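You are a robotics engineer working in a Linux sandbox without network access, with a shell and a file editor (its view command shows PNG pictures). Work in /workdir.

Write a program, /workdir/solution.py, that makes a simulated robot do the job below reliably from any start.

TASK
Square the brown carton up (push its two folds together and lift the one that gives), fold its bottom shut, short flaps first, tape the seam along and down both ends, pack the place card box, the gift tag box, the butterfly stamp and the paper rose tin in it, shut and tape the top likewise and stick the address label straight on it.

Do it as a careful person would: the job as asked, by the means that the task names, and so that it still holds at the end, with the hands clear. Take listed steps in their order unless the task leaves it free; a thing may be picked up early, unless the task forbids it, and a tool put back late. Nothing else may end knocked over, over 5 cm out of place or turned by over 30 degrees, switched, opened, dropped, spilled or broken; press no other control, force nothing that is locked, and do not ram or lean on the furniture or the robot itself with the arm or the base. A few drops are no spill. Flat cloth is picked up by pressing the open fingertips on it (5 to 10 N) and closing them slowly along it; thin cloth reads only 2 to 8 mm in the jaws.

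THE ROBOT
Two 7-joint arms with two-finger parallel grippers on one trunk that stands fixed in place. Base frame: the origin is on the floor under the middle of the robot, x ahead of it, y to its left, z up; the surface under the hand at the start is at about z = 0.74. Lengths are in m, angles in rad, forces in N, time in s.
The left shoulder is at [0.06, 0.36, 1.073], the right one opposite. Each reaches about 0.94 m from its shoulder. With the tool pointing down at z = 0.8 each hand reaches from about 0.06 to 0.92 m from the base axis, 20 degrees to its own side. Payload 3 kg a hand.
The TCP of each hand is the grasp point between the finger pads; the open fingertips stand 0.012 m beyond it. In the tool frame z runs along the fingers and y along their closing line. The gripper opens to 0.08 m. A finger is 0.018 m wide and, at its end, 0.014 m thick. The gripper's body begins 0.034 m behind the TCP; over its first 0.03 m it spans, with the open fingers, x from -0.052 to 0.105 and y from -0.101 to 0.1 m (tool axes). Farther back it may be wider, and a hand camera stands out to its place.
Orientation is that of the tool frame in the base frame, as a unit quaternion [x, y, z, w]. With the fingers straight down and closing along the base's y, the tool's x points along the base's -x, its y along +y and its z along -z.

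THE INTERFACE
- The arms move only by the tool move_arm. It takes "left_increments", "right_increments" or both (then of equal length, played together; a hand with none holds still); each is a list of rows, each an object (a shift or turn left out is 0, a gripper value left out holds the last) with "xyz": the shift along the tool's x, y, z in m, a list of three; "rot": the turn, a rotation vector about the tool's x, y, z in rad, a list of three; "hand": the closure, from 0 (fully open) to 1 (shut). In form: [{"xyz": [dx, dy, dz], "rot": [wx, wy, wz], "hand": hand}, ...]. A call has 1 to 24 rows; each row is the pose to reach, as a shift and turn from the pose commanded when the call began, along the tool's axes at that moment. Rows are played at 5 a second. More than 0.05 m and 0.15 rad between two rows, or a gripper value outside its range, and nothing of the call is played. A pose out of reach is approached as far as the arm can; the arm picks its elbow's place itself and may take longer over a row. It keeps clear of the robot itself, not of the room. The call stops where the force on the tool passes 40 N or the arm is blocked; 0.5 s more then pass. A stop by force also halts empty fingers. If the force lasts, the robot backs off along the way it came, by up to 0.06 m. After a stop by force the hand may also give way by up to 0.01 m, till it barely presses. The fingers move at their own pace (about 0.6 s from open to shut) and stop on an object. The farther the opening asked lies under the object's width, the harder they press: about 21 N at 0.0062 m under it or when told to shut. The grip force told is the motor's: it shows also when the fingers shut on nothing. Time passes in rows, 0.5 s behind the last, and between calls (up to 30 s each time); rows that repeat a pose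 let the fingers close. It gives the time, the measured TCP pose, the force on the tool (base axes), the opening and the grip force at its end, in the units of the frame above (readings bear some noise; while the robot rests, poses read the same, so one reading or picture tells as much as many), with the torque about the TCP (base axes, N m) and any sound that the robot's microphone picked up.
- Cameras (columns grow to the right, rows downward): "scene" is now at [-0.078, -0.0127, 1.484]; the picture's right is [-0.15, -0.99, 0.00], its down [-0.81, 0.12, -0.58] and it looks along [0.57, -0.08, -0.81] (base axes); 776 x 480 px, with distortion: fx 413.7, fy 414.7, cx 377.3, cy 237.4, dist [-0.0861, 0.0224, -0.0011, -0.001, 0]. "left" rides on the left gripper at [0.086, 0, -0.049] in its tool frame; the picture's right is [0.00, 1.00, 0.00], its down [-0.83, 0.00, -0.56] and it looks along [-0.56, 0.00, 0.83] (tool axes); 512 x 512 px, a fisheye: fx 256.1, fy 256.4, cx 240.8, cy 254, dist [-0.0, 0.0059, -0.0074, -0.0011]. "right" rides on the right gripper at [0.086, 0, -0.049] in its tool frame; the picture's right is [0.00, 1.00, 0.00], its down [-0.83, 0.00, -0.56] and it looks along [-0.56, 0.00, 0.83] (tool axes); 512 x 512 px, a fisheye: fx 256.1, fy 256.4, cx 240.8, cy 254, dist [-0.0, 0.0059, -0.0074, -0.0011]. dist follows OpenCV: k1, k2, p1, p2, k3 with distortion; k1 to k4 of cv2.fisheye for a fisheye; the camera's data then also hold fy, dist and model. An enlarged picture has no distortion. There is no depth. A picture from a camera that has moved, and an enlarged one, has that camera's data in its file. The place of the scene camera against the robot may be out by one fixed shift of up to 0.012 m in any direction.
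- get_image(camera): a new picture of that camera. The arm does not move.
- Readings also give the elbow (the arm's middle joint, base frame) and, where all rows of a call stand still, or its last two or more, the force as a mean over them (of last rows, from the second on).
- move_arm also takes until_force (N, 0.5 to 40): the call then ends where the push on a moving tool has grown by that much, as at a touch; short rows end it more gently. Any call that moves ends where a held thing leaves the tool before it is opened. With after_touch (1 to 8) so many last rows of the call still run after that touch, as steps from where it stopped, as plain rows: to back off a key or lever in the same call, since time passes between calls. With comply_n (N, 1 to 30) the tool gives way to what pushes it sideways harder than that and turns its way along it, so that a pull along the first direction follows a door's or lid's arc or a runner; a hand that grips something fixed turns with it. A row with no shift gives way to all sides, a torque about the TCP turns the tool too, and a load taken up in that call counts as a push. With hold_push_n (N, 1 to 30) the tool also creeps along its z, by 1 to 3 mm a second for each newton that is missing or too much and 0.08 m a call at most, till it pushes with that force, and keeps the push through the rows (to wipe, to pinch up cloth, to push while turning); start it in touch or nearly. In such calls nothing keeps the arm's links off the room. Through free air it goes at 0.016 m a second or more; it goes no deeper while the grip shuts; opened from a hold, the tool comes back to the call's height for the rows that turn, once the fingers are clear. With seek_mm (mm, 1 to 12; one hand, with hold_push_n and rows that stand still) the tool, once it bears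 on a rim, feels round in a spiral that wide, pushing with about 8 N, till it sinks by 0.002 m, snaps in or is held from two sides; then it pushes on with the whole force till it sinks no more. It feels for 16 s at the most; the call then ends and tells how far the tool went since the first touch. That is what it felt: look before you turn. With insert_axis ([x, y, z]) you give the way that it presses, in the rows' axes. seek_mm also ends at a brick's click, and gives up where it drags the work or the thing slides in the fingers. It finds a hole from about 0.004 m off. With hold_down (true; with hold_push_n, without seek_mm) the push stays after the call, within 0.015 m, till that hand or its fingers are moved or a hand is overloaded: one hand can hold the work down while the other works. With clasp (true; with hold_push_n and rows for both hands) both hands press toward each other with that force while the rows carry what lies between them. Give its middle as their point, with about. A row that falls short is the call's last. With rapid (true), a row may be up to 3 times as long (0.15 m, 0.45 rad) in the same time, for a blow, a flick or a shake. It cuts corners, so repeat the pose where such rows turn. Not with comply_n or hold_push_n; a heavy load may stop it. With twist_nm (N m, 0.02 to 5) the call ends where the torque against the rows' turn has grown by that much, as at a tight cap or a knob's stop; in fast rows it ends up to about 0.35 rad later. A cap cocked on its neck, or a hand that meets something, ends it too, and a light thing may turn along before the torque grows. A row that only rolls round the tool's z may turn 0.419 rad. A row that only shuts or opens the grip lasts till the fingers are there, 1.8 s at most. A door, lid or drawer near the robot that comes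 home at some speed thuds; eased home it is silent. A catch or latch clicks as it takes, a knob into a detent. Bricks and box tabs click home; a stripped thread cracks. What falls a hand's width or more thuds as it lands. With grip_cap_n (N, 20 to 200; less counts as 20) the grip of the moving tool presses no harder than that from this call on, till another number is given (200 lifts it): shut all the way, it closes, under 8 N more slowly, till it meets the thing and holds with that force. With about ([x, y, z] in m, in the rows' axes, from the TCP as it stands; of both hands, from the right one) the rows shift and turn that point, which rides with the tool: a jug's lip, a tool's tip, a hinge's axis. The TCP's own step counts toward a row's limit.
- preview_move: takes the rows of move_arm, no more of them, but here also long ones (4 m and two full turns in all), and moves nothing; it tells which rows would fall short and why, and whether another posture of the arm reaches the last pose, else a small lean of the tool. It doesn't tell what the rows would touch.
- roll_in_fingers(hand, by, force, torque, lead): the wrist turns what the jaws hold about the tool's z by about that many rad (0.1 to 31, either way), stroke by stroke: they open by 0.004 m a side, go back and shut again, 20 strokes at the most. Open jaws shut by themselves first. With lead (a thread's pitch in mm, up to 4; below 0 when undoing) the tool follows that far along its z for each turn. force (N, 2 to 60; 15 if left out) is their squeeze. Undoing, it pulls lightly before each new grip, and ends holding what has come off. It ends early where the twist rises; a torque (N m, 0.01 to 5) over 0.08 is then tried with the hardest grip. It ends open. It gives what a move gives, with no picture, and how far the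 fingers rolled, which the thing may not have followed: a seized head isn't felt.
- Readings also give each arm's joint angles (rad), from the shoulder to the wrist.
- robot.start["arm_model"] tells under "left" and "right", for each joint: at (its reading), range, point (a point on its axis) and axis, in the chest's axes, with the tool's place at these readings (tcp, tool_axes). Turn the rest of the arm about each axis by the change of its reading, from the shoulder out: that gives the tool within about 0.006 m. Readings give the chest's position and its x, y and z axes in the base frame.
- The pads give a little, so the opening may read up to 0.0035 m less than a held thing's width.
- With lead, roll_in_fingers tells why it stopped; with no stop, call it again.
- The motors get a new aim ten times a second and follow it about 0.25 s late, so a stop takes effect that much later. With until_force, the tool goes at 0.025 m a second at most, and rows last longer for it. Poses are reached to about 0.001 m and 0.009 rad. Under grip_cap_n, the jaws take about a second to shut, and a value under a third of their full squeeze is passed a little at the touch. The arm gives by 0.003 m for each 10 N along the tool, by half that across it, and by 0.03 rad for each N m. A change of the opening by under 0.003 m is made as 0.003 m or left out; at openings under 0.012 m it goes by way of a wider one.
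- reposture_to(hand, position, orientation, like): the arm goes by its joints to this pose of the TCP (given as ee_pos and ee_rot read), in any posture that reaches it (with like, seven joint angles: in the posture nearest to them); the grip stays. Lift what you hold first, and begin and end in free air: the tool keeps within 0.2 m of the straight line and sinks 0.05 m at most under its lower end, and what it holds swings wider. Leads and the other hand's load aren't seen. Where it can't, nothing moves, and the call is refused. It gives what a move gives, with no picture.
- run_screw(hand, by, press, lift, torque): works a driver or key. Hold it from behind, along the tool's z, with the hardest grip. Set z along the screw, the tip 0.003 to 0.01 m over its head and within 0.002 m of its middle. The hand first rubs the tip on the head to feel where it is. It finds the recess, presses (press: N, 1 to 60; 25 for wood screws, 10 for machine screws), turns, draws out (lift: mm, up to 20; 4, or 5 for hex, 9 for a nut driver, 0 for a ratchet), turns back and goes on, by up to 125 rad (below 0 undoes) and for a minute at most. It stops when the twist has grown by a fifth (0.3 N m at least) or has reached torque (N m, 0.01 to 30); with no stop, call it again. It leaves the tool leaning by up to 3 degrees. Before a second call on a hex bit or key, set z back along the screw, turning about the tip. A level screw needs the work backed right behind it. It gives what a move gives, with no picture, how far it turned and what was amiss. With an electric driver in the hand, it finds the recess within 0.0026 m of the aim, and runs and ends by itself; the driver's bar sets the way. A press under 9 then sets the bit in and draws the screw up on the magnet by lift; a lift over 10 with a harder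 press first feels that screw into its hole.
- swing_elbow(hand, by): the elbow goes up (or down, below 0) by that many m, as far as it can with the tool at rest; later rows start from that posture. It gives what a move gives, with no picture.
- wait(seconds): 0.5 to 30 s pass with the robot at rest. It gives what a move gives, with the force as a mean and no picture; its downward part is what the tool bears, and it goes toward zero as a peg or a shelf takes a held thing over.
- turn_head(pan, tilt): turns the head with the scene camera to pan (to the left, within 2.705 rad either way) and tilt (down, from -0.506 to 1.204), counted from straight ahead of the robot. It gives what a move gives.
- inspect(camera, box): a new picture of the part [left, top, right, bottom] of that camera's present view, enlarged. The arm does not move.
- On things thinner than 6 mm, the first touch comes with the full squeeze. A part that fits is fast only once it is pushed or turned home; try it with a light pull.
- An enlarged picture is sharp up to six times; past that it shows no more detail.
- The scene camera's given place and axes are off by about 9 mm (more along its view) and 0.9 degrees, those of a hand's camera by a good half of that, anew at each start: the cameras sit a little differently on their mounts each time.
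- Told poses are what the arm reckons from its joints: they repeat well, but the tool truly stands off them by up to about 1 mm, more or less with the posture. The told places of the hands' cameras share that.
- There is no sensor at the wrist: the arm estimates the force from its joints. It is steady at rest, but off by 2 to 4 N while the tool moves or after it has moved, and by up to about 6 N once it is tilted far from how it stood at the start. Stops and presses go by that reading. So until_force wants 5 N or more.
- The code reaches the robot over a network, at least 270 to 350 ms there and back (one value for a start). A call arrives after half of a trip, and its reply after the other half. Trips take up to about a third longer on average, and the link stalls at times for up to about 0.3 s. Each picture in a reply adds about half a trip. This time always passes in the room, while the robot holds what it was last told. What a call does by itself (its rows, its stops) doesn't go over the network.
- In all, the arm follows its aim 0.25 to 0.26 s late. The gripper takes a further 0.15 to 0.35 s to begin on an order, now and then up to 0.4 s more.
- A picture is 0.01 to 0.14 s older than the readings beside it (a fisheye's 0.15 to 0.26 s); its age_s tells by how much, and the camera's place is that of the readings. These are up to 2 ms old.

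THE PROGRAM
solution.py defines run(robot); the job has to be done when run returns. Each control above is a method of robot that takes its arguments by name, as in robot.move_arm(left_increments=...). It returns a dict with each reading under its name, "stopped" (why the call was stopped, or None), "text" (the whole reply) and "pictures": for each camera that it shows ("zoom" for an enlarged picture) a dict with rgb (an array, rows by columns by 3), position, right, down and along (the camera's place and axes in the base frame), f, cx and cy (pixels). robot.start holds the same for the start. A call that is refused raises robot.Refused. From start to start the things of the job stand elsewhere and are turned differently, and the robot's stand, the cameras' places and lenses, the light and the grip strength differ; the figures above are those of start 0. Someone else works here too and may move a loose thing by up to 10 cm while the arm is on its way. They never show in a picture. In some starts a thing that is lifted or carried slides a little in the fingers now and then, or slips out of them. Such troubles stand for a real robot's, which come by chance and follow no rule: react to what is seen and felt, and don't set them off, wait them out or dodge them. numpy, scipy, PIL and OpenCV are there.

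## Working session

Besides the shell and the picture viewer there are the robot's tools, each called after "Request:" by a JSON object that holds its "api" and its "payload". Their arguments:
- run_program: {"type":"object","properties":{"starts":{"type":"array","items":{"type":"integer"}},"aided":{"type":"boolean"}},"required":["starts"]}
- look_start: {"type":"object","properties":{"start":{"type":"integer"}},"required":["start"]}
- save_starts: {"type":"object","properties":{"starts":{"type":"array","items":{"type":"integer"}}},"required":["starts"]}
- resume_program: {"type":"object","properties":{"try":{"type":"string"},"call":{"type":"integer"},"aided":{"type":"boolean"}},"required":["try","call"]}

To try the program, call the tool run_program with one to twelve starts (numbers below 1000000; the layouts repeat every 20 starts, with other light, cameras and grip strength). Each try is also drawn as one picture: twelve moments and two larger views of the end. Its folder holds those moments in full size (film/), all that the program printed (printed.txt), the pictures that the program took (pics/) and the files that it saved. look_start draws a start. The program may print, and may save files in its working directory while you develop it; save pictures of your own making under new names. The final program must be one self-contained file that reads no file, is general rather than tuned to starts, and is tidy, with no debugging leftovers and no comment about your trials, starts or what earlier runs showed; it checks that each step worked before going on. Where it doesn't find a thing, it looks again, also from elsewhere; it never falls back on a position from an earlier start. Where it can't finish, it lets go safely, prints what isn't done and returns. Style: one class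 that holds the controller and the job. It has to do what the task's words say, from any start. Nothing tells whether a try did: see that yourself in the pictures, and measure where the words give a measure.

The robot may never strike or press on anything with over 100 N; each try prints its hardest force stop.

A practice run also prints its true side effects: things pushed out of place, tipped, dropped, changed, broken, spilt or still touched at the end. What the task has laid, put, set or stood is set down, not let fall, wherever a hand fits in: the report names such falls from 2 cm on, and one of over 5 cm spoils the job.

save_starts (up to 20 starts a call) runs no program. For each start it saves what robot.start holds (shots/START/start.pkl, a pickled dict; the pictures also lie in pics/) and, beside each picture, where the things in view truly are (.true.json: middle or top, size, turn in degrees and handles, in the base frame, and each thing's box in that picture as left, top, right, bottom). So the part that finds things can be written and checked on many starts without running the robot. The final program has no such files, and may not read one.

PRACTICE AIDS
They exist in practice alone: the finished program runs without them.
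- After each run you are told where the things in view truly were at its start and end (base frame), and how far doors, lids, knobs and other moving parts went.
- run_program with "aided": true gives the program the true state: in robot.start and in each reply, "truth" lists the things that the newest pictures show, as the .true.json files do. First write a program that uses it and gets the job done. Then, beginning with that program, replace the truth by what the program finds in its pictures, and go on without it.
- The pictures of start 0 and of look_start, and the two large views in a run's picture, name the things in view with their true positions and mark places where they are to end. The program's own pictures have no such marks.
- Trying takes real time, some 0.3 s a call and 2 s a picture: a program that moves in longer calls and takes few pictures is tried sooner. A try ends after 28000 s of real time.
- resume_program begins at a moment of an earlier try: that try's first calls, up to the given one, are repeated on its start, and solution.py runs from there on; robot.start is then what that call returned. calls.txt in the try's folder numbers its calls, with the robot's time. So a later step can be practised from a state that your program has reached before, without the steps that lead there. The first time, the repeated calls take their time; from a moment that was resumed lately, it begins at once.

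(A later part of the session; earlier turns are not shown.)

```bash
cd /workdir; cat src/20_see.py src/22_find.py
```

```text
    # ------------------------------------------------------------------ seeing

    @staticmethod
    def project(picture, points):
        """Columns and rows at which points of the base frame show."""
        rays = points - picture['position']
        x, y, z = (rays @ picture[axis] for axis in AXES)
        k = picture.get('dist')
        if picture.get('model') == 'fisheye':
            r = np.hypot(x, y) + 1e-9
            t = np.arctan2(r, z)
            t2 = t * t
            gain = t * (1 + t2 * (k[0] + t2 * (k[1] + t2 * (k[2] + t2 * k[3])))) / r
            x, y = x * gain, y * gain
        else:
            x, y = x / np.maximum(z, 1e-3), y / np.maximum(z, 1e-3)
            if k is not None:
                r2 = np.minimum(x * x + y * y, 2.0)
                gain = 1 + r2 * (k[0] + r2 * (k[1] + r2 * k[4]))
                x, y = (x * gain + 2 * k[2] * x * y + k[3] * (r2 + 2 * x * x),
                        y * gain + k[2] * (r2 + 2 * y * y) + 2 * k[3] * x * y)
        return np.array([picture['cx'] + picture['f'] * x, picture['cy'] + picture.get('fy', picture['f']) * y])

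    def sample(self, picture, image, points):
        columns, rows = self.project(picture, points)
        return map_coordinates(image, [rows, columns], order=1, mode='nearest')

    def white_of(self, picture):
        """The colour that the table has in this picture."""
        grid = np.array([[x, y, TABLE] for x in np.arange(0.35, 0.85, 0.01) for y in np.arange(-0.7, 0.7, 0.01)])
        columns, rows = np.round(self.project(picture, grid)).astype(int)
        height, width = picture['rgb'].shape[:2]
        seen = (columns >= 0) & (columns < width) & (rows >= 0) & (rows < height)
        pixels = picture['rgb'][rows[seen], columns[seen]].astype(np.float32)
        pixels = pixels[(pixels.max(1) < 252) & (pixels.min(1) > 0.72 * pixels.max(1))]
        return np.median(pixels[pixels.sum(1) >= np.median(pixels.sum(1))], axis=0)

    @staticmethod
    def layer(picture, colour):
        """An image that rises by about 1 across the border of a patch of that colour."""
        rgb = cv2.GaussianBlur(picture['rgb'].astype(np.float32), (0, 0), 0.7) / picture['white']
        value = rgb.mean(2)
        if colour in ('light', 'dark'):
            light = np.log(value + 0.25) / 0.6
            return light if colour == 'light' else -light
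        hue, saturation = HUES[colour]
        red, green, blue = np.moveaxis(rgb, 2, 0)
        chroma = (red - (green + blue) / 2 + 0.866j * (green - blue)) * np.exp(-1j * np.radians(hue)) / (value + 0.1)
        return np.clip((chroma.real - 1.6 * np.abs(chroma.imag)) / saturation, 0, 1)

    def fit(self, picture, look, place, span, step=0.008):
        """Moves an outline within span of a place, in ever finer steps, to where it borders its colour best.

        Returns that place and the share of the outline that the picture bears out."""
        colour, outline = look
        image = self.layer(picture, colour)
        place, span = np.array(place, float), np.array(span, float)
        radius = np.hypot(outline[:, 0], outline[:, 1]).max()
        pixel = np.linalg.norm(place[:3] + outline[:, :3].mean(0) - picture['position']) / picture['f']

        def scores(places, depth):
            spin = np.exp(1j * np.radians(places[:, 3:]))
            points = (outline[:, 0] + 1j * outline[:, 1]) * spin + places[:, :1] + 1j * places[:, 1:2]
            normals = (outline[:, 3] + 1j * outline[:, 4]) * spin
            facing = ((complex(*picture['position'][:2]) - points) / normals).real > 0
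            points = np.dstack([points.real, points.imag, outline[:, 2] - facing * outline[:, 6] + places[:, 2:3]])
            normals = depth * np.dstack([normals.real, normals.imag, outline[:, 5] + 0 * normals.real])
            rise = self.sample(picture, image, points - normals) - self.sample(picture, image, points + normals)
            return np.clip(rise, -1, 1).mean(1)

        while step > 0.0002:
            steps = np.array([step, step, step, np.degrees(step / radius)])
            axes = [np.arange(-n, n + 1) * s for n, s in zip(np.ceil(span / steps - 1e-6), steps)]
            places = place + np.stack(np.meshgrid(*axes), -1).reshape(-1, 4)
            batches = np.array_split(places, len(places) // 4000 + 1)
            place = places[np.argmax(np.concatenate([scores(batch, max(0.8 * step, pixel)) for batch in batches]))]
            span, step = np.where(span > 0, 1.5 * steps, 0), step / 2
        return place, scores(place[None], max(0.003, 2 * pixel))[0]

    def look(self, camera, near=None):
        """A picture with its camera's place put right; the scene camera's is enlarged if a place is given."""
        if near is None:
            picture = dict(self.call('get_image', camera=camera)['pictures'][camera])
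        else:
            columns, rows = self.project(self.scene, near[:3] + 0.1 * Z)
            height, width = self.scene['rgb'].shape[:2]
            left, top = int(np.clip(columns - 150, 0, width - 300)), int(np.clip(rows - 110, 0, height - 220))
            picture = dict(self.call('inspect', camera=camera, box=[left, top, left + 300, top + 220])['pictures']['zoom'])
        shift, spin = self.mounts[camera]
        picture['position'] = picture['position'] + (self.pose(camera)[1].apply(shift) if camera in SIDE else shift)
        picture.update({axis: spin.apply(picture[axis]) for axis in AXES})
        if camera not in self.whites:
            self.whites[camera] = self.white_of(picture)
        picture['white'] = self.whites[camera]
        if camera == 'scene' and near is None:
            self.scene = picture
        return picture

    def see(self, name, picture, reach=0.12, look=None):
        """Finds a thing near where it was, else within reach of there. Tells whether it shows."""
        look, (turned, least) = look or LOOKS[name], SEARCH[name]
        size = np.hypot(look[1][:, 0], look[1][:, 1]).max()
        close = self.fit(picture, look, self.places[name], (0.015, 0.015, 0, min(turned, 8)), 0.005)
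        wide = self.fit(picture, look, self.places[name], (reach, reach, 0, turned), 0.005 + 0.045 * size)
        place, score = wide if wide[1] > close[1] + 0.03 else close
        if score >= least:
            self.places[name] = place
        return score >= least

    def view(self, hand, name):
        """The step from which a hand's camera looks down on a thing."""
        middle = spot(self.places[name], LOOKS[name][1][:, :3].mean(0) if name in LOOKS else (0, 0, 0))
        return {hand: (np.array([max(middle[0] + 0.03, 0.42), middle[1], 0.94 if name in LOOKS else 1.1]), DOWN)}

    def find(self, name, look=None):
        """Finds a thing with the scene camera, and failing that with the hands drawn aside or from above."""
        if self.see(name, self.look('scene', self.places[name]), look=look):
            return self.places[name]
        self.rest()
        if not self.see(name, self.look('scene'), 0.2, look):
            hand = 'left' if self.places[name][1] > 0.05 else 'right'
            self.move(shifted(self.view(hand, name), 0.12 * Z))
            shows = self.see(name, self.look(hand), 0.2, look)
            self.rest()
            if not shows:
                raise RuntimeError(f'the {name} is not to be seen')
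        return self.places[name]

    def calibrate_hand(self, hand):
        """Finds how a hand's camera sits on its mount from where the open fingers' pads show."""
        picture, (point, attitude) = self.look(hand), self.pose(hand)
        picture.update({axis: attitude.inv().apply(picture[axis]) for axis in AXES},
                       position=attitude.inv().apply(picture['position'] - point))
        place, score = self.fit(picture, LOOKS['finger pads'], np.zeros(4), (0.014, 0.011, 0.014, 0), 0.001)
        if score < 0.6:
            raise RuntimeError(f'the {hand} finger pads do not show')
        self.mounts[hand] = (self.mounts[hand][0] - place[:3], Rotation.identity())

    def calibrate_scene(self, names):
        """Shifts and turns the scene camera until it shows these things where the hands' cameras found them."""
        picture, true, shown = self.look('scene'), [], []
        for name in names:
            place, score = self.fit(picture, LOOKS[name], self.places[name], (0.04, 0.04, 0, 3), 0.005)
            if score >= SEARCH[name][1]:
                points = LOOKS[name][1][::4, :3] if name not in GOODS else [(0, 0, GOODS[name][2])] * 3
                true.append(spot(self.places[name], points))
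                shown.append(self.project(picture, spot(place, points)))

        def misses(mount):
            moved = {**picture, **{axis: Rotation.from_rotvec(mount[3:]).apply(picture[axis]) for axis in AXES},
                     'position': picture['position'] + mount[:3]}
            return np.append(self.project(moved, np.vstack(true)) - np.hstack(shown), mount / 0.012)

        mount = least_squares(misses, np.zeros(6), x_scale=0.01, loss='soft_l1').x
        self.mounts['scene'] = (mount[:3], Rotation.from_rotvec(mount[3:]))

    def sweep(self):
        """Finds all things in one picture of the scene, each where it belongs beside the flat carton."""
        picture, missing = self.look('scene'), []
        self.places['flat carton'] = np.array([0.5, 0.1, TABLE, 0])
        for name, beside, offset, reach in (
                ('flat carton', 'flat carton', (0, 0, 0), 0.3), ('gun', 'flat carton', (-0.05, -0.38, 0), 0.2),
                ('feeder', 'flat carton', (0, -0.56, 0), 0.22), ('board', 'flat carton', (0.07, 0.33, 0), 0.2),
                ('leaflet', 'flat carton', (0.24, -0.05, 0), 0.16), ('table edge', 'flat carton', (-0.17, 0, 0), 0.1),
                *((name, 'board', (0, 0, 0.006), 0.2) for name in GOODS)):
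            self.places[name] = np.append(self.places[beside][:3] + offset, 0)
            if not self.see(name, picture, reach):
                missing.append(name)
        self.places['label'] = max((self.fit(picture, LOOKS['label'], self.places['feeder'] + (0, 0, 0, quarter),
                                             (0.02, 0.02, 0, 12), 0.005) for quarter in (-90, 0, 90)),
                                   key=lambda found: found[1])[0]
        return missing

    def survey(self):
        """Finds all things from afar, measures them from close by and calibrates the cameras."""
        self.call('turn_head', pan=0.0, tilt=0.95)
        self.rest()
        missing = self.sweep()
        for name in missing:
            self.find(name)
        views = {**self.view('left', 'board'), **self.view('right', 'gun')}
        self.move({hand: (np.append(point[:2], 1.08), DOWN) for hand, (point, _) in views.items()}, views, gap=0.08)
        measured = []
        for hand, names in (('left', ('board', *GOODS)), ('right', ('gun', 'label'))):
            self.calibrate_hand(hand)
            picture = self.look(hand)
            measured += [name for name in names if self.see(name, picture, 0.12)]
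        self.move(shifted(views, 0.1 * Z), self.view('right', 'flat carton'))
        if self.see('flat carton', self.look('right')):
            measured.append('flat carton')
        self.rest()
        self.calibrate_scene(measured)
        picture = self.look('scene')
        for name in set(self.places) - set(measured):
            self.see(name, picture, 0.04)
        self.places['feeder'] = self.places['label']
```

```bash
cd /workdir; cat src/25_room.py src/30_poses.py src/40_carton.py src/50_tape.py src/90_run.py dev/harness.py tools/build.py
```

```text
    # ------------------------------------------------------------------ finding room

    @staticmethod
    def swept(steps):
        """The balls that the hands fill in these steps."""
        return np.vstack([np.c_[point + attitude.apply(HAND[:, :3]), HAND[:, 3]]
                          for step in steps for point, attitude in step.values()])

    @staticmethod
    def beads(outline):
        return np.c_[outline[:, :3], np.zeros(len(outline))]

    def around_carton(self):
        return [name for name in BULK if name in self.places and name != 'table edge']

    def room(self, balls, places, names):
        """How far balls of a thing's frame stay from the named things (0.03 at most), for each of its places."""
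        least = np.full(len(places), 0.03)
        for name in names:
            there = self.places[name]
            origins = (places[:, 0] - there[0] + 1j * (places[:, 1] - there[1])) * np.exp(-1j * np.radians(there[3]))
            spins = np.exp(1j * np.radians(places[:, 3] - there[3]))
            for x0, x1, y0, y1, height in BULK[name]:
                over = np.maximum(TABLE + balls[:, 2] - there[2] - height, 0)
                low = over - balls[:, 3] < 0.03
                if low.any():
                    points = origins[:, None] + spins[:, None] * (balls[low, 0] + 1j * balls[low, 1])
                    beside = np.abs(points - np.clip(points.real, x0, x1) - 1j * np.clip(points.imag, y0, y1))
                    least = np.minimum(least, (np.hypot(beside, over[low]) - balls[low, 3]).min(1))
        return least

    @staticmethod
    def grid(place, x, y, yaw):
        """All places that lie off a place by one of the offsets each in x, y and yaw."""
        return place + np.stack(np.meshgrid(x, y, 0, yaw), -1).reshape(-1, 4)

    # ------------------------------------------------------------------ steps, in the frame of the thing worked on

    @staticmethod
    def inward(hand, point, tilt, roll=0):
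        """The fingertips' edge at a point, the fingers tilted from straight down toward the other hand."""
        side = SIDE[hand]
        return bring(TIP_EDGE, point, turn(Y, roll) * turn(X, -side * tilt) * frame(-Z, -side * Y))

    def on_flat(self, height):
        """Both hands on top of the flat carton."""
        return {'left': self.inward('left', (0, 0.09, height - 0.0045), 0),
                'right': self.inward('right', (0, -0.225, height), 0)}

    def at_folds(self, angle, squeeze, right_tilt=8, left_angle=0, left_tilt=8, shift=0):
        """The fingertips in the two folds, the right one raised by an angle round the crease between them."""
        crease = np.array([0, shift - 0.11, 0.0037])
        return {'left': self.inward('left', crease + turn(X, left_angle).apply(Y) * (0.22 - squeeze), left_tilt),
                'right': self.inward('right', crease - turn(X, -angle).apply(Y) * (0.15 - squeeze), right_tilt)}

    def raising(self):
        return [self.at_folds(*row) for row in (
            (1.1, -0.009), (1.1, 0.009), (6, 0.009), (12, 0.007), (20, 0.004), (30, 0.002),
            (40, 0.0015, 20, 3, 30, -0.01), (52, 0.0015, 19, 6, 48, -0.025), (65, 0.0015, 12, 8, 58, -0.04),
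            (78, 0.0015, 6, 9, 63, -0.05), (92, 0.0015, 0, 9, 65, -0.05))]

    def clasp(self, hold, angle, gap, lift=0.0):
        """Both hands at the end walls of a carton that has rolled by an angle and is lifted off the table."""
        (x0, x1, z0, z1), (x, z), roll = hold
        spin = turn(Y, angle)
        height = lift - spin.apply([(a, 0, b) for a in (x0, x1) for b in (z0, z1)])[:, 2].min()
        point = spin.apply((x, 0, z)) + height * Z
        return {hand: self.inward(hand, point + side * (END + gap) * Y, 83, roll + angle) for hand, side in SIDE.items()}

    @staticmethod
    def at_short_flaps(hinge, angle, radius, tilt, face=1):
        """The inner finger of each open hand on the outer (1) or inner (-1) face of a short flap."""
        step = {}
        for hand, side in SIDE.items():
            attitude = turn(X, -side * tilt) * DOWN
            along, normal = turn(X, side * angle).apply([Z, side * face * Y])
            rim = min((TIP - side * y * Y for y in (0.04, 0.054)), key=lambda part: attitude.apply(part) @ normal)
            middle = TIP - side * 0.047 * Y
            lead = 0.003 + attitude.apply(middle - rim) @ normal
            step[hand] = bring(middle, (0, side * 0.11, hinge) + radius * along + lead * normal, attitude)
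        return step

    @staticmethod
    def at_long_flaps(hinge, angle, radius, tilt=30, face=1):
        """The left hand on the far long flap and the right hand on the near one."""
        step = {}
        for hand, side in SIDE.items():
            along, normal = turn(Y, -side * angle).apply([Z, side * face * X])
            lead = 0.003 + 0.0088 * abs(np.cos(np.radians(angle + tilt)))
            step[hand] = bring(TIP, (side * 0.076, 0, hinge + 0.004) + radius * along + lead * normal,
                               turn(Y, side * tilt) * DOWN)
        return step

    @staticmethod
    def at_corners(diagonal, height, gap):
        """Two opposite corners of the carton, each between the half-open fingers of a hand."""
        step = {}
        for hand, side in SIDE.items():
            corner, out = side * np.array([diagonal * FLANK, END, 0]), side * unit((diagonal, 1, 0))
            step[hand] = bring(TIP, corner + (gap - 0.0162) * out + height * Z, frame(-Z, out))
        return step

    @staticmethod
    def on_seam(top):
        return {'left': bring(0 * TIP, (0, 0.07, top), turn(X, -25) * frame(-Z, Y))}

    @staticmethod
    def at_gun(tilt, point=(0.06, 0, 0.029)):
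        """The right hand on the gun's handle, its camera toward the nose."""
        return {'right': (np.array(point, float), turn(Y, -tilt) * frame(-Z, X))}

    def with_roller(self, along, height, lean):
        """The right hand with the gun's roller over the seam, at a distance right of the middle."""
        gun = turn(X, lean) * Rotation.from_matrix(np.c_[-Z, Y, X])
        point, attitude = self.at_gun(*GUN_HELD)['right']
        return {'right': ((0, -along, height) + gun.apply(point - self.roller), gun * attitude)}

    # ------------------------------------------------------------------ squaring up and turning over

    def play(self, place, *steps, **options):
        return self.move(*(placed(place, step) for step in steps), **options)

    def hover(self, place, step, height, gap):
        """Comes down from the height at which the hands travel to some way above a step."""
        goal = placed(place, shifted(step, height * Z))
        self.rise(goal, 1.05)
        self.move({hand: (np.append(point[:2], max(point[2], 1.05)), attitude) for hand, (point, attitude) in goal.items()},
                  gap=gap)
        self.move(goal)

    def approach(self, name, step, height, gap, look=None):
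        """Hovers over a thing and looks whether it is still there; if not, finds it anew and comes again."""
        for _ in range(4):
            place = self.places[name]
            self.hover(place, step, height, gap)
            if self.see(name, self.look('scene', place), look=look) and apart(self.places[name], place) < 0.014:
                self.places[name] = place
                return place
            self.rest()
            self.find(name, look)
        raise RuntimeError(f'the {name} does not stay in one place')

    def room_to_square(self, places):
        hands = self.swept(self.raising() + [shifted(self.clasp(STAND_UP, 0, 0.015), -0.05 * Y)])
        card = self.beads(block(-0.127, 0.127, -0.26, 0.11, 0, count=14))
        walls = self.beads(block(-0.06, 0.06, -0.26, 0.11, 0, count=3))
        return np.min([self.room(hands, places, self.around_carton()), self.room(card, places, self.around_carton()) + 0.002,
                       self.room(walls, places, ['table edge'])], axis=0)

    def slide_flat(self):
        """Slides the flat carton, if need be, to where both hands have room and reach to square it up."""
        for _ in range(3):
            place = self.places['flat carton']
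            places = self.grid(place, np.arange(-10, 11) * 0.01, np.arange(-16, 17) * 0.005, np.arange(-9, 10) * 5)
            strain = np.maximum(np.abs(places[:, 3] - 4) - 14, 0) / 500 + np.maximum(np.abs(places[:, 0] - 0.51) - 0.09, 0) / 3
            way = apart(places, place)
            merit = np.minimum(self.room_to_square(places), 0.013) - strain - 0.03 * way
            if merit[way.argmin()] > merit.max() - 0.003:
                return
            if apart(self.approach('flat carton', self.on_flat(0.0125), 0.07, 0), place) == 0:
                self.play(place, self.on_flat(0.017), pace=0.02)
                self.play(place, self.on_flat(0.0085), pace=0.003)
                self.play(places[merit.argmax()], self.on_flat(0.0085), pace=0.005)
                self.shift(SIDE, 0.02 * Z, pace=0.01)
                self.rest()
                self.places['flat carton'] = places[merit.argmax()]
                self.find('flat carton')

    def squeeze(self, place):
        """How hard the two hands press toward each other."""
        return (self.force('left') - self.force('right')) @ heading(place[3] + 90) / 2

    def open_folds(self):
        """Pushes the folds together and lifts the right one. It gives only if the push is level with its crease."""
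        for offset in (0, -0.001, 0.001, -0.002, 0):
            self.slide_flat()
            steps = [{**step, **shifted({'right': step['right']}, offset * Z)} for step in self.raising()[:6]]
            place = self.places['flat carton']
            if apart(self.approach('flat carton', steps[0], 0.07, 0.048), place) > 0:
                continue
            self.play(place, shifted(steps[0], 0.015 * Z), pace=0.03)
            self.play(place, steps[0], pace=0.004)
            free = self.squeeze(place)
            self.play(place, steps[1], pace=0.005)
            self.play(place, *steps[2:], pace=0.005)
            if 2.5 < self.squeeze(place) - free < 13:
                return place
            if self.squeeze(place) - free > 13:
                self.play(place, *steps[4::-1], pace=0.005)
            self.rest()
            self.find('flat carton')
        raise RuntimeError('neither fold gives')

    def square_up(self):
        """Opens the flat carton and bends its walls on past upright, as the card springs back."""
        place, steps = self.open_folds(), self.raising()
        self.play(place, *steps[6:], pace=0.01)
        left = {'left': steps[-1]['left']}
        self.play(place, shifted(left, (0, 0.02, 0.002)), pace=0.004)
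        self.play(place, shifted(left, (0, 0.04, 0.04)), shifted(left, (0, 0.1, 0.2)))
        bending = [(angle, 0.002, -3) for angle in (99, 106, 113, 120, 127, 133)]
        easing = [(angle, (angle - 135) * 1e-4, 0) for angle in (125, 115, 105, 95, 85)]
        for rows in (bending, easing):
            self.play(place, *({'right': self.at_folds(*row, shift=-0.05)['right']} for row in rows), pace=0.01)
        self.shift(['right'], 0.02 * Z, pace=0.006)
        self.shift(['right'], 0.1 * Z - 0.05 * Y)
        self.rest()
        self.places['carton'] = np.append(spot(place, (0, -0.05, 0)), place[3])
        self.find('carton', box(-0.127, 0.127, 2 * FLANK))

    def station(self, mid, *steps):
        """The place with the most room to fold and tape the carton at, and to take these steps too."""
        top = mid + LID
        turning = [placed(np.array([0, 0, 0, yaw]), self.at_corners(diagonal, top - 0.025, 0.02))
                   for diagonal, yaws in ((1, (0, 50, 100)), (-1, (-80, -40, 0))) for yaw in yaws]
        folding = [self.at_long_flaps(mid + HINGE, angle, 0.05) for angle in (-60, 0)]
        taping = [self.with_roller(0.113, top, 50), self.with_roller(0.13, top - 0.055, 80)]
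        places = self.grid(np.array([0, 0, TABLE, -15]), np.arange(0.4, 0.585, 0.005), np.arange(-0.07, 0.24, 0.005), 0)
        things = self.around_carton()
        room = np.min([self.room(self.swept(turning + folding + list(steps)), places, things),
                       self.room(self.swept(taping), places, set(things) - {'gun'}),
                       self.room(self.beads(disc(0, 0, 0.137, 0, count=48)), places, things),
                       self.room(self.beads(disc(0, 0, 0.118, 0)), places, ['table edge'])], axis=0)
        return places[np.argmax(np.minimum(room, 0.02) - 0.05 * np.linalg.norm(places[:, :2] - (0.51, 0.05), axis=1))]

    def roll_over(self, hold, goal, before, after):
        """Clasps the carton by its end walls, rolls it by a quarter turn away from the robot and sets it down."""
        self.approach('carton', self.clasp(hold, 0, 0.03), 0.06, 0.04, before)
        place = self.places['carton']
        self.play(place, self.clasp(hold, 0, 0.015), pace=0.02)
        free = self.squeeze(place)
        self.play(place, self.clasp(hold, 0, -0.0035), pace=0.004)
        if self.squeeze(place) - free < 2.5:
            raise RuntimeError('the carton is not between the hands')
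        self.play(place, self.clasp(hold, 0, -0.0035, 0.025), pace=0.008)
        self.move(*(placed(place + (goal - place) * angle / 90, self.clasp(hold, angle, -0.0035, 0.025))
                    for angle in range(6, 91, 6)))
        self.play(goal, self.clasp(hold, 90, -0.0035), pace=0.004)
        self.play(goal, self.clasp(hold, 90, 0.015), pace=0.005)
        self.play(goal, self.clasp(hold, 90, 0.02, 0.06), pace=0.03)
        self.play(goal, self.clasp(hold, 90, 0.05, 0.2))
        self.rest()
        self.places['carton'] = goal
        self.find('carton', after)

    def stand_up(self):
        gun = self.places['gun']
        self.places['gun'] = self.gun_stand()
        goal = self.station(BOTTOM_UP, self.clasp(STAND_UP, 90, 0.015), self.clasp(LAY_DOWN, 0, 0.015))
        self.places['gun'] = gun
        self.roll_over(STAND_UP, goal, box(-0.127, 0.127, 2 * FLANK), box(-FLANK, FLANK, 2 * BOTTOM_UP))

    def turn_over(self):
        """Lays the carton on its side and then stands it on its taped bottom."""
        places = self.grid(self.places['carton'], np.arange(-8, 13) * 0.01, np.arange(-8, 9) * 0.01, np.arange(-2, 7) * 5)
        hands = self.swept([self.clasp(LAY_DOWN, 90, 0.015), self.clasp(SET_UPRIGHT, 0, 0.015)])
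        room = np.min([self.room(hands, places, self.around_carton()),
                       self.room(self.beads(block(-0.127, 0.053, -END, END, 0)), places, self.around_carton()),
                       self.room(self.beads(block(-0.06, 0.053, -END, END, 0)), places, ['table edge'])], axis=0)
        strain = np.linalg.norm((places - (0.55, 0.05, TABLE, -5)) * (1, 0.5, 0, 0.003), axis=1)
        lying = box(-0.127, 0.053, 2 * FLANK)
        self.roll_over(LAY_DOWN, places[np.argmax(np.minimum(room, 0.02) - 0.06 * strain)],
                       box(-FLANK, FLANK, BOTTOM_UP + LID), lying)
        self.roll_over(SET_UPRIGHT, self.station(UPRIGHT, self.clasp(SET_UPRIGHT, 90, 0.015)),
                       lying, box(-FLANK, FLANK, BOTTOM_UP + LID))

    # ------------------------------------------------------------------ the flaps

    def fold_flaps(self, mid, spread):
        """Folds the short flaps in, far enough to stay level, and then the long ones; spread is how far they lean out."""
        hinge = mid + HINGE
        place = self.approach('carton', self.at_short_flaps(hinge, -spread / 2 - 12, 0.055, 30), 0.09, 0.08,
                              box(-FLANK, FLANK, mid + BOTTOM_UP))
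        self.play(place, self.at_short_flaps(hinge, -spread / 2 - 12, 0.055, 30), pace=0.03)
        for angles in ((0, 30, 60, 90, 110, 125, 140, 150, 156, 162), (150, 135, 120, 100, 80)):
            self.play(place, *(self.at_short_flaps(hinge, angle, np.interp(angle, (0, 90), (0.055, 0.038)),
                                                   min(30, 165 - angle)) for angle in angles), pace=0.007)
        self.play(place, shifted(self.at_short_flaps(hinge, 0, 0.055, 30), 0.1 * Z))
        start = self.at_long_flaps(hinge, -spread - 18, 0.055)
        self.hover(place, start, 0.1, 0.032)
        self.play(place, start, pace=0.03)
        self.play(place, *(self.at_long_flaps(hinge, angle, np.interp(angle, (0, 90), (0.055, 0.037)))
                           for angle in (*range(-spread, 86, 15), 88)), pace=0.006)
        self.play(place, self.at_long_flaps(hinge, 30, 0.06), pace=0.01)
        self.play(place, shifted(start, 0.12 * Z))
        self.rest()

    # ------------------------------------------------------------------ the tape

    def gun_stand(self):
        """The nearest place for the gun at which the hand on its handle is clear of the label feeder."""
        places = self.grid(self.places['gun'], np.arange(-8, 1) * 0.005, np.arange(0, 17) * 0.005, 0)
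        room = self.room(self.swept([self.at_gun(15), self.at_gun(*GUN_HELD)]), places, ['feeder'])
        return places[np.argmax(np.minimum(room, 0.012) - 0.05 * np.linalg.norm(places - self.places['gun'], axis=1))]

    # ------------------------------------------------------------------ the job

    def steps(self):
        return [('find the things', self.survey),
                ('square the carton up', self.square_up),
                ('stand it bottom up', self.stand_up),
                ('fold the bottom shut', lambda: self.fold_flaps(BOTTOM_UP, 0))]


def run(robot):
    CartonPacker(robot).run()


# ======================= practice harness =======================
import pickle, base64, traceback
np.set_printoptions(precision=3, suppress=True, linewidth=200)
KEEP = ('places', 'whites', 'mounts', 'roller')


class Dev(CartonPacker):
    calls = 0
    truth = {}

    def call(self, control, **k):
        Dev.calls += 1
        r = super().call(control, **k)
        for t in r.get('truth') or []:
            self.truth[t['name']] = t
        if VERBOSE and control in ('move_arm', 'reposture_to'):
            fr = [f for f in traceback.extract_stack() if f.name not in ('call', 'move', 'play', 'shift', 'grip', 'rise', 'press', 'repose', 'hover', 'rest')][-1]
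            if fr.name in VERBOSE:
                print('  #%d %s:%d' % (Dev.calls, fr.name, fr.lineno), *[h[0] + str(np.round(self.force(h), 1)) + ' %.3f' % self.gap(h) for h in SIDE if h + '_increments' in k or k.get('hand') == h], self.folds() if 'F' in VERBOSE else '', *([np.round(self.state[h + '_joint angles'], 1) for h in SIDE if h + '_increments' in k or k.get('hand') == h] if 'Q' in VERBOSE else []))
        return r

    def folds(self):
        return ' '.join(sorted(''.join(w[0] for w in n.split()[2:]) + '%d' % t['now'] for n, t in self.truth.items() if n.startswith('brown carton') and 'now' in t))

    def true_place(self, n):
        m = {'flat carton': 'brown carton', 'carton': 'brown carton', 'gun': 'red parcel tape gun', 'label': 'address label', 'feeder': 'address label', 'board': 'order board', 'leaflet': 'carton leaflet'}.get(n, n)
        if m not in self.truth: return None
        t = self.truth[m]; c = np.array(t['centre']); y = t['yaw']
        if n == 'gun': c = np.array(t['handles'][0])
        if n in ('flat carton', 'label', 'feeder', 'leaflet', 'carton') or 'box' in n: y += 90
        if n == 'leaflet': c = c - heading(y) * 0.0965
        if n == 'carton' and 'brown carton back wall' in self.truth:
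            c = (c + self.truth['brown carton back wall']['centre']) / 2
        return np.r_[c, y]

    def err(self, n):
        t = self.true_place(n)
        if t is None: return ''
        e = self.places[n] - t
        return '%s %.1f %.1f %.1f' % (n[:6], e[0] * 1e3, e[1] * 1e3, 0 if 'tin' in n else wrap(e[3], 90 if 'stamp' in n or n == 'carton' else 180))

    def fit(self, *a, **k):
        r = super().fit(*a, **k); self.scores = (getattr(self, 'scores', (0, 0))[1], r[1]); return r

    def see(self, name, picture, *a, **k):
        old = self.places[name]; ok = super().see(name, picture, *a, **k)
        if 'S' in VERBOSE or not ok: print('  #%d see' % Dev.calls, name, ok, 'score %.2f/%.2f' % self.scores, 'moved', np.round((self.places[name] - old)[[0, 1, 3]] * (1e3, 1e3, 1), 1), 'err', self.err(name))
        return ok

    def dump(self, tag):
        pickle.dump(({k: v for k, v in self.__dict__.items() if k not in ('robot', 'state', 'aim')}, Dev.calls, self.truth), open('state_%s.pkl' % tag, 'wb'))


def run(robot):
    s = Dev(robot)
    if SAVED:
        d, Dev.calls, Dev.truth = pickle.loads(base64.b64decode(SAVED)); s.__dict__.update(d)
    try:
        for k, (what, step) in list(enumerate(s.steps()))[FIRST:LAST]:
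            step()
            if s.scene is not None: s.scene = {**s.scene, 'rgb': np.broadcast_to(np.uint8(0), s.scene['rgb'].shape)}
            s.dump(k + 1)
            print('== %d %s: call %d t %.0f' % (k + 1, what, Dev.calls, s.state['time_s']), s.places.get('carton', ''), s.folds() if 'carton' in s.places else '', s.err('carton') if 'carton' in s.places else ' | '.join(s.err(n) for n in s.places))
        EXTRA(s)
    except Exception:
        print('FAILED at call', Dev.calls); print(''.join(traceback.format_exc().splitlines(True)[-9:]))
        for h in SIDE: print(h, s.pose(h)[0], s.force(h), np.round(s.state[h + '_joint angles'], 2))
        print(s.state['text'][:300]); s.look('scene')
"""build.py final | build.py FIRST LAST [-v names] [-r run] [-x extra.py]"""
import sys,glob,base64,pickle,zlib
src=''.join(open(f).read() for f in sorted(glob.glob('/workdir/src/*.py'))); a=sys.argv[1:]
if a[0]!='final':
    opt=lambda k: a[a.index(k)+1] if k in a else None
    first,last=int(a[0]),int(a[1]); saved=None
    if opt('-r'):
        d=glob.glob('/workdir/runs/%s*'%opt('-r'))[0]; f=glob.glob(d+'/**/state_%s.pkl'%(opt('-s') or first),recursive=True)[0]; st=pickle.load(open(f,'rb'))
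        import numpy as np
        if st[0].get('scene'): st[0]['scene']['rgb']=np.zeros((*st[0]['scene']['rgb'].shape[:2],0),np.uint8)
        saved=base64.b64encode(pickle.dumps(st)).decode(); print('resume',d.split('/')[-1],'call',st[1])
    src+='\nFIRST,LAST,VERBOSE,SAVED=%r\n'%((first,last,(opt('-v') or '').split(','),saved),)+open('/workdir/dev/harness.py').read()
    src+=open(opt('-x')).read() if opt('-x') else '\ndef EXTRA(s): pass\n'
open('/workdir/solution.py','w').write(src); compile(src,'solution.py','exec')
```

```bash
cd /workdir; cat runs/058_start7/printed.txt | cut -c1-170; ls runs/058_start7 runs/058_start7/pics; cat tools/last.sh tools/out.sh tools/mont.py
```

```text
  #23 see flat carton True score 0.40/0.41 moved [-1.6 -0.6  1.8] err flat c -0.6 -3.4 1.1
  #24 slide_flat:635 l[ 0.8 -1.3  0. ] 0.000 r[-0.3  0.5  2.6] 0.000 bbf0 btf0 bw178 fbf0 ftf0 lbf0 ltf0 lw2 rbf0 rtf0 rw2
  #25 slide_flat:636 l[-3.2 -0.4 12.4] 0.000 r[-2.5 -2.2  9.5] 0.000 bbf0 btf0 bw178 fbf0 ftf0 lbf0 ltf0 lw2 rbf0 rtf0 rw2
  #26 slide_flat:637 l[ 1.5 -5.8  7.5] 0.000 r[ 1.5 -3.1  9.2] 0.000 bbf0 btf0 bw178 fbf0 ftf0 lbf0 ltf0 lw2 rbf0 rtf0 rw2
  #27 slide_flat:638 l[ 2.  -0.5 -2.1] 0.000 r[0.  0.3 1.7] 0.000 bbf0 btf0 bw178 fbf0 ftf0 lbf0 ltf0 lw2 rbf0 rtf0 rw2
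  #28 slide_flat:639 l[ 0.8 -2.1 -1.2] 0.000 r[ 0.3  0.5 -0.1] 0.000 bbf0 btf0 bw178 fbf0 ftf0 lbf0 ltf0 lw2 rbf0 rtf0 rw2
  #29 slide_flat:639 l[ 0.5 -0.5 -1.3] 0.000 r[0.1 0.9 1.5] 0.000 bbf0 btf0 bw178 fbf0 ftf0 lbf0 ltf0 lw2 rbf0 rtf0 rw2
  #30 slide_flat:639 l[-1.8 -0.8 -1.4] 0.000 bbf0 btf0 bw178 fbf0 ftf0 lbf0 ltf0 lw2 rbf0 rtf0 rw2
  #31 slide_flat:639 r[0.3 1.6 0.3] 0.000 bbf0 btf0 bw178 fbf0 ftf0 lbf0 ltf0 lw2 rbf0 rtf0 rw2
  #32 slide_flat:639 l[-0.4 -0.6 -0.3] 0.000 r[0.2 1.8 0.3] 0.000 bbf0 btf0 bw178 fbf0 ftf0 lbf0 ltf0 lw2 rbf0 rtf0 rw2
  #33 see flat carton True score 0.61/0.61 moved [-1.9 -1.6  0.5] err flat c -1.9 -3.4 -0.3
  #37 see flat carton True score 0.59/0.59 moved [0.9 0.  1.5] err flat c -1.0 -3.4 1.2
  #38 open_folds:655 l[ 0.6 -0.1 -1.2] 0.049 r[-1.7  2.5  1.2] 0.048 bbf0 btf0 bw178 fbf0 ftf0 lbf0 ltf0 lw2 rbf0 rtf0 rw2
  #39 open_folds:656 l[ 1.  -0.4  1. ] 0.049 r[-0.4  2.5  0.9] 0.048 bbf0 btf0 bw178 fbf0 ftf0 lbf0 ltf0 lw2 rbf0 rtf0 rw2
  #40 open_folds:658 l[ 0.  20.   2.2] 0.049 r[ -0.1 -17.8   1.3] 0.048 bbf0 btf0 bw178 fbf0 ftf0 lbf0 ltf0 lw2 rbf0 rtf0 rw2
  #41 open_folds:659 l[1.6 7.1 1. ] 0.049 r[ 0.  -5.2  1.9] 0.048 bbf0 btf0 bw150 fbf0 ftf0 lbf0 ltf0 lw29 rbf0 rtf0 rw29
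  #42 square_up:671 l[ 2.1  2.6 -0.1] 0.049 r[-1.1 -0.8  5.7] 0.048 bbf0 btf0 bw77 fbf0 ftf0 lbf0 ltf0 lw102 rbf0 rtf0 rw102
  #43 square_up:673 l[ 0.9 -3.9 -2.2] 0.049 bbf0 btf0 bw86 fbf0 ftf0 lbf0 ltf0 lw93 rbf0 rtf0 rw93
  #44 square_up:674 l[ 2.3 -2.   0.9] 0.049 bbf0 btf0 bw86 fbf0 ftf0 lbf0 ltf0 lw93 rbf0 rtf0 rw93
  #45 square_up:678 r[0.5 2.7 3.9] 0.048 bbf0 btf0 bw45 fbf0 ftf0 lbf0 ltf0 lw134 rbf0 rtf0 rw134
  #46 square_up:678 r[-0.2  1.4  1.2] 0.048 bbf0 btf0 bw104 fbf0 ftf0 lbf0 ltf0 lw75 rbf0 rtf0 rw75
  #47 square_up:679 r[-0.2 -0.3  0.8] 0.048 bbf0 btf0 bw104 fbf0 ftf0 lbf0 ltf0 lw75 rbf0 rtf0 rw75
  #48 square_up:680 r[-0.7  0.8  0.7] 0.048 bbf0 btf0 bw104 fbf0 ftf0 lbf0 ltf0 lw75 rbf0 rtf0 rw75
  #49 square_up:681 l[ 0.1 -0.1 -0.3] 0.049 r[0.3 0.9 0.6] 0.048 bbf0 btf0 bw104 fbf0 ftf0 lbf0 ltf0 lw75 rbf0 rtf0 rw75
  #50 square_up:681 l[1.1 0.  0.4] 0.049 r[1.3 1.1 1. ] 0.048 bbf0 btf0 bw104 fbf0 ftf0 lbf0 ltf0 lw75 rbf0 rtf0 rw75
  #51 square_up:681 l[-0.3 -0.6 -0.5] 0.049 bbf0 btf0 bw104 fbf0 ftf0 lbf0 ltf0 lw75 rbf0 rtf0 rw75
  #52 square_up:681 r[0.  0.6 0.6] 0.048 bbf0 btf0 bw104 fbf0 ftf0 lbf0 ltf0 lw75 rbf0 rtf0 rw75
  #53 square_up:681 l[ 1.7 -1.5 -1. ] 0.049 r[0.2 0.7 0.2] 0.048 bbf0 btf0 bw104 fbf0 ftf0 lbf0 ltf0 lw75 rbf0 rtf0 rw75
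  #54 see carton True score 0.16/0.35 moved [ -1.6 -36.   -0.7] err carton -1.8 -19.3 0.1
== 2 square the carton up: call 54 t 112 [ 0.497  0.01   0.74  -0.934] bbf0 btf0 bw104 fbf0 ftf0 lbf0 ltf0 lw75 rbf0 rtf0 rw75 carton -1.8 -19.3 0.1
  #58 see carton True score 0.35/0.34 moved [-0.3 -0.3  0.3] err carton -2.1 -19.7 0.4
  #59 roll_over:704 l[ 2.9 -0.9  0.3] 0.041 r[-3.7  2.2 -0.4] 0.040 bbf0 btf0 bw104 fbf0 ftf0 lbf0 ltf0 lw75 rbf0 rtf0 rw75
  #60 roll_over:706 l[-0.7 21.   5.6] 0.040 r[ -1.1 -15.2   5.8] 0.041 bbf0 btf0 bw106 fbf0 ftf0 lbf0 ltf0 lw73 rbf0 rtf0 rw73
  #61 roll_over:709 l[ 1.5  7.1 -2.3] 0.041 r[-4.  -7.8 -1.6] 0.040 bbf0 btf0 bw89 fbf0 ftf0 lbf0 ltf0 lw90 rbf0 rtf0 rw90
  #62 roll_over:710 l[3.9 6.4 1.7] 0.041 r[-5.3 -6.8 -2. ] 0.040 bbf0 btf0 bw90 fbf0 ftf0 lbf0 ltf0 lw89 rbf0 rtf0 rw89
  #63 roll_over:712 l[5.6 7.3 3. ] 0.041 r[-5.  -4.7  2.2] 0.040 bbf0 btf0 bw89 fbf0 ftf0 lbf0 ltf0 lw90 rbf0 rtf0 rw90
  #64 roll_over:713 l[ 2.  -0.5  0.5] 0.041 r[-3.   2.2  0.4] 0.040 bbf0 btf0 bw90 fbf0 ftf0 lbf0 ltf0 lw89 rbf0 rtf0 rw89
  #65 roll_over:714 l[ 1.5 -0.6 -1.7] 0.041 r[-3.2 -0.2 -0.1] 0.040 bbf0 btf0 bw90 fbf0 ftf0 lbf0 ltf0 lw89 rbf0 rtf0 rw89
  #66 roll_over:715 l[ 3.6 -3.3 -1.2] 0.041 r[-4.   0.7 -0.5] 0.040 bbf0 btf0 bw90 fbf0 ftf0 lbf0 ltf0 lw89 rbf0 rtf0 rw89
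  #67 roll_over:716 l[ 3.6 -2.8 -0.7] 0.041 r[-3.5  0.5  0.2] 0.040 bbf0 btf0 bw90 fbf0 ftf0 lbf0 ltf0 lw89 rbf0 rtf0 rw89
  #68 roll_over:716 l[ 1.2 -3.5 -1.5] 0.041 r[-3.7  0.8 -0.4] 0.040 bbf0 btf0 bw90 fbf0 ftf0 lbf0 ltf0 lw89 rbf0 rtf0 rw89
  #69 roll_over:716 l[-0.1 -0.4 -1.1] 0.041 bbf0 btf0 bw90 fbf0 ftf0 lbf0 ltf0 lw89 rbf0 rtf0 rw89
  #70 roll_over:716 r[-0.4  1.3  0.7] 0.040 bbf0 btf0 bw90 fbf0 ftf0 lbf0 ltf0 lw89 rbf0 rtf0 rw89
  #71 roll_over:716 l[ 0.5 -1.4  0.7] 0.041 r[-0.1  1.4  0.3] 0.040 bbf0 btf0 bw90 fbf0 ftf0 lbf0 ltf0 lw89 rbf0 rtf0 rw89
  #72 see carton True score 0.38/0.39 moved [-7.5 -4.7  3.4] err carton -4.5 -6.2 3.4
== 3 stand it bottom up: call 72 t 146 [  0.503   0.045   0.74  -11.61 ] bbf0 btf0 bw90 fbf0 ftf0 lbf0 ltf0 lw89 rbf0 rtf0 rw89 carton -4.5 -6.2 3.4
  #76 see carton True score 0.38/0.38 moved [-0.6 -0.3 -0.1] err carton -5.1 -6.5 3.3
  #77 fold_flaps:748 l[ 0.7 -1.8  0.9] 0.080 r[-2.3  2.   0.6] 0.080 bbf0 btf0 bw90 fbf0 ftf0 lbf0 ltf0 lw89 rbf0 rtf0 rw89
  #78 fold_flaps:750 l[-0.3 -3.7 -1.5] 0.080 r[1.1 5.5 2. ] 0.080 bbf0 btf0 bw92 fbf0 ftf0 lbf153 ltf0 lw87 rbf151 rtf0 rw87
  #79 fold_flaps:750 l[ 2.5 -0.5 -1.2] 0.080 r[-0.8  0.9  0.1] 0.080 bbf0 btf0 bw92 fbf0 ftf0 lbf86 ltf0 lw87 rbf87 rtf0 rw87
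  #80 fold_flaps:752 l[ 1.4 -1.6 -2.5] 0.080 r[0.7 1.9 1.1] 0.080 bbf0 btf0 bw92 fbf0 ftf0 lbf86 ltf0 lw87 rbf87 rtf0 rw87
  #81 fold_flaps:754 l[ 1.3 -2.2 -1.8] 0.080 r[0.3 1.4 1. ] 0.080 bbf0 btf0 bw92 fbf0 ftf0 lbf86 ltf0 lw87 rbf87 rtf0 rw87
  #82 fold_flaps:754 l[-0.9 -0.7  0.8] 0.032 r[ 1.3 -0.3 -0.7] 0.033 bbf0 btf0 bw92 fbf0 ftf0 lbf86 ltf0 lw87 rbf87 rtf0 rw87
  #83 fold_flaps:754 l[ 0.7 -0.5  0.6] 0.032 r[ 1.3 -0.3 -0.7] 0.033 bbf0 btf0 bw92 fbf0 ftf0 lbf86 ltf0 lw87 rbf87 rtf0 rw87
  #84 fold_flaps:755 l[ 1.7 -1.5 -0.4] 0.032 r[ 1.3  1.1 -1.1] 0.033 bbf0 btf0 bw92 fbf0 ftf0 lbf86 ltf0 lw87 rbf87 rtf0 rw87
  #85 fold_flaps:756 l[-3.2 -3.3 11.1] 0.032 r[5.  0.2 9.8] 0.032 bbf73 btf0 bw91 fbf73 ftf0 lbf89 ltf0 lw88 rbf89 rtf0 rw88
  #86 fold_flaps:758 l[ 0.4 -0.5 -0.5] 0.032 r[ 1.2  1.  -0.6] 0.033 bbf35 btf0 bw91 fbf35 ftf0 lbf87 ltf0 lw88 rbf87 rtf0 rw88
  #87 fold_flaps:759 l[ 0.1 -1.5 -0.8] 0.032 r[1.5 1.3 0.1] 0.033 bbf35 btf0 bw91 fbf35 ftf0 lbf87 ltf0 lw88 rbf87 rtf0 rw88
  #88 fold_flaps:760 l[ 0.7 -2.1 -0.9] 0.032 r[1.5 1.4 0.1] 0.033 bbf35 btf0 bw91 fbf35 ftf0 lbf87 ltf0 lw88 rbf87 rtf0 rw88
  #89 fold_flaps:760 l[ 1.3 -1.3 -1.8] 0.032 r[ 0.7  0.5 -0.8] 0.033 bbf35 btf0 bw91 fbf35 ftf0 lbf87 ltf0 lw88 rbf87 rtf0 rw88
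  #90 fold_flaps:760 l[-0.4 -1.3  0.1] 0.032 bbf35 btf0 bw91 fbf35 ftf0 lbf87 ltf0 lw88 rbf87 rtf0 rw88
  #91 fold_flaps:760 l[-0.2 -1.4 -0.8] 0.032 r[-0.5  2.2  0.8] 0.033 bbf35 btf0 bw91 fbf35 ftf0 lbf87 ltf0 lw88 rbf87 rtf0 rw88
== 4 fold the bottom shut: call 91 t 188 [  0.503   0.045   0.74  -11.61 ] bbf35 btf0 bw91 fbf35 ftf0 lbf87 ltf0 lw88 rbf87 rtf0 rw88 carton 1.5 3.8 0.4
runs/058_start7:
calls.txt
film
film.png
pics
printed.txt
solution.py
state_2.pkl
state_3.pkl
state_4.pkl

runs/058_start7/pics:
026_scene.json
026_scene.png
031_zoom.json
031_zoom.png
044_zoom.json
044_zoom.png
050_zoom.json
050_zoom.png
073_zoom.json
073_zoom.png
078_zoom.json
078_zoom.png
095_zoom.json
095_zoom.png
100_zoom.json
100_zoom.png
#!/bin/bash
# montage of the latest run's pictures: last.sh cols scale [glob]
d=$(ls -d /workdir/runs/* | tail -1); python3 /workdir/tools/mont.py /tmp/m.png ${1:-3} ${2:-0.6} $(ls $d/pics/${3:-*}.png | tail -${4:-12}); ls $d/pics/${3:-*}.png | tail -${4:-12} | xargs -n1 basename | tr '\n' ' '; tail -1 $d/calls.txt
#!/bin/bash
cat $(ls -d /workdir/runs/* | tail -1)/printed.txt | cut -c1-${1:-260}
import sys
from PIL import Image, ImageDraw
# usage: mont.py out cols scale files...
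out=sys.argv[1]; cols=int(sys.argv[2]); sc=float(sys.argv[3]); fs=sys.argv[4:]
ims=[Image.open(f).convert('RGB') for f in fs]
ims=[i.resize((int(i.width*sc),int(i.height*sc)),Image.LANCZOS) if sc!=1 else i for i in ims]
w=max(i.width for i in ims); h=max(i.height for i in ims)
rows=(len(ims)+cols-1)//cols
M=Image.new('RGB',(w*cols,h*rows))
for k,(i,f) in enumerate(zip(ims,fs)):
    ImageDraw.Draw(i).text((3,3),f.split('/')[-1],fill=(255,0,255))
    M.paste(i,(w*(k%cols),h*(k//cols)))
M.save(out)
```

```bash
cd /workdir; cat dev/e27.py dev/e28.py | head -120; cat dev/e31.py | head -60
```

```text
def main(robot):
    s=Base(robot)
    def rep(tag): print(tag,'L',s.force('left'),'R',s.force('right'),s.r['right_finger_gap'],extra(s),end=''); s.carton()
    C=np.array([0.52,0.05,0.92]); m=dirn(255)
    s.snap()
    RL=turn(np.cross(-m,Z),-25)*frame(-Z,x=-m)
    s.go('left',C-m*0.07+Z*0.12,RL,hand=0.3)
    s.go('left',C-m*0.07+Z*0.065)
    s.go('left',C-m*0.07+Z*0.02,step=0.01)
    s.go('left',C-m*0.07+Z*0.008,step=0.004); rep('hold'); s.show()
    s.by('right',[0,0,0.15])
    s.path(right=[gunpose(C+m*0.15+Z*0.08,m,45)]); s.show(); s.snap(); gun(s,'up')
    def G(d,z,l,**k): s.path(right=[gunpose(C+m*d+Z*z,m,l)],**k); rep((d,z,l))
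    G(-0.01,0.04,30); s.snap(); gun(s,'near')
    for z in (0.018,0.014,0.011,0.008,0.005): G(-0.01,z,30,step=0.004)
    s.zoom('scene',[300,150,500,300]); s.snap('right'); gun(s,'')
    G(0.04,0.005,35,step=0.01); G(0.10,0.005,45,step=0.01);  s.zoom('scene',[300,150,500,300]); s.show(); gun(s,'')
def main(robot):
    s=Base(robot)
    def rep(tag): print(tag,'L',s.force('left'),'R',s.force('right'),s.r['right_finger_gap'],extra(s))
    C=np.array([0.52,0.05,0.92]); m=dirn(255)
    def G(d,z,l,**k): s.path(right=[gunpose(C+m*d+Z*z,m,l)],**k); rep((d,z,l))
    G(0.113,0.005,50,step=0.01); G(0.118,0.005,65); G(0.122,0.003,80); G(0.125,0.0,80); G(0.125,-0.006,80)
    G(0.123,-0.006,80); G(0.1215,-0.007,80); G(0.12,-0.008,80)
    G(0.12,-0.018,80,step=0.005); gun(s,'')
    G(0.12,-0.035,80,step=0.005); G(0.12,-0.055,80,step=0.005); s.zoom('scene',[300,150,500,300]); gun(s,''); s.show()
    G(0.128,-0.055,80,step=0.005);
    G(0.24,-0.0,70); s.zoom('scene',[300,150,500,300])
    s.go('right',*gunpose(C+m*0.22+Z*0.0,m,20)); s.snap('right')
def main(robot):
    s=Base(robot)
    L=np.array([0.544,-0.435,0.815]); f=X
    def lab(tag):
        print(tag,[(t['centre'],t['size'],t['yaw'],t['tilt'],t['foot_top_z']) for t in s.r['truth'] if t['name']=='address label'],s.force('right'),s.r['right_finger_gap'],extra(s))
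    th=np.radians(50); R=frame(f*np.cos(th)-Z*np.sin(th),x=-Y); tip=L-f*0.042+Z*0.001; p=tip-R.apply(F)
    s.go('right',[0.5,-0.35,1.05],DOWN)
    s.post('right',(p-f*0.03+Z*0.12,R),LIKE); s.show()
    s.go('right',p-f*0.03+Z*0.04,hand=0.6); s.go('right',p-f*0.03-Z*0.004); s.go('right',p+f*0.008-Z*0.004,step=0.01); s.zoom('right',[140,220,340,420]); lab('at')
    s.go('right',p,hand=0.85,step=0.003); s.zoom('right',[140,220,340,420]); lab('half')
    s.grip('right',1,settle=3); s.zoom('right',[140,220,340,420]); lab('shut')
    s.by('right',-f*0.02+Z*0.01,step=0.005); s.zoom('right',[140,220,340,420]); lab('pull')
    s.by('right',-f*0.03+Z*0.05,step=0.01); s.zoom('right',[110,110,370,370]); lab('pull')
    s.by('right',Z*0.1,step=0.02); s.zoom('right',[110,110,370,370]); lab('up'); s.snap()
LIKE= [0.86, -0.49, -1.38, 2.71, -2.24, 0.11, 0.01] # 0.3251512144822566
```

```bash
cd /workdir; d=runs/058_start7/pics; python3 tools/mont.py /tmp/m.png 2 0.7 $d/073_zoom.png $d/078_zoom.png $d/095_zoom.png $d/100_zoom.png
```

```text
(no output)
```

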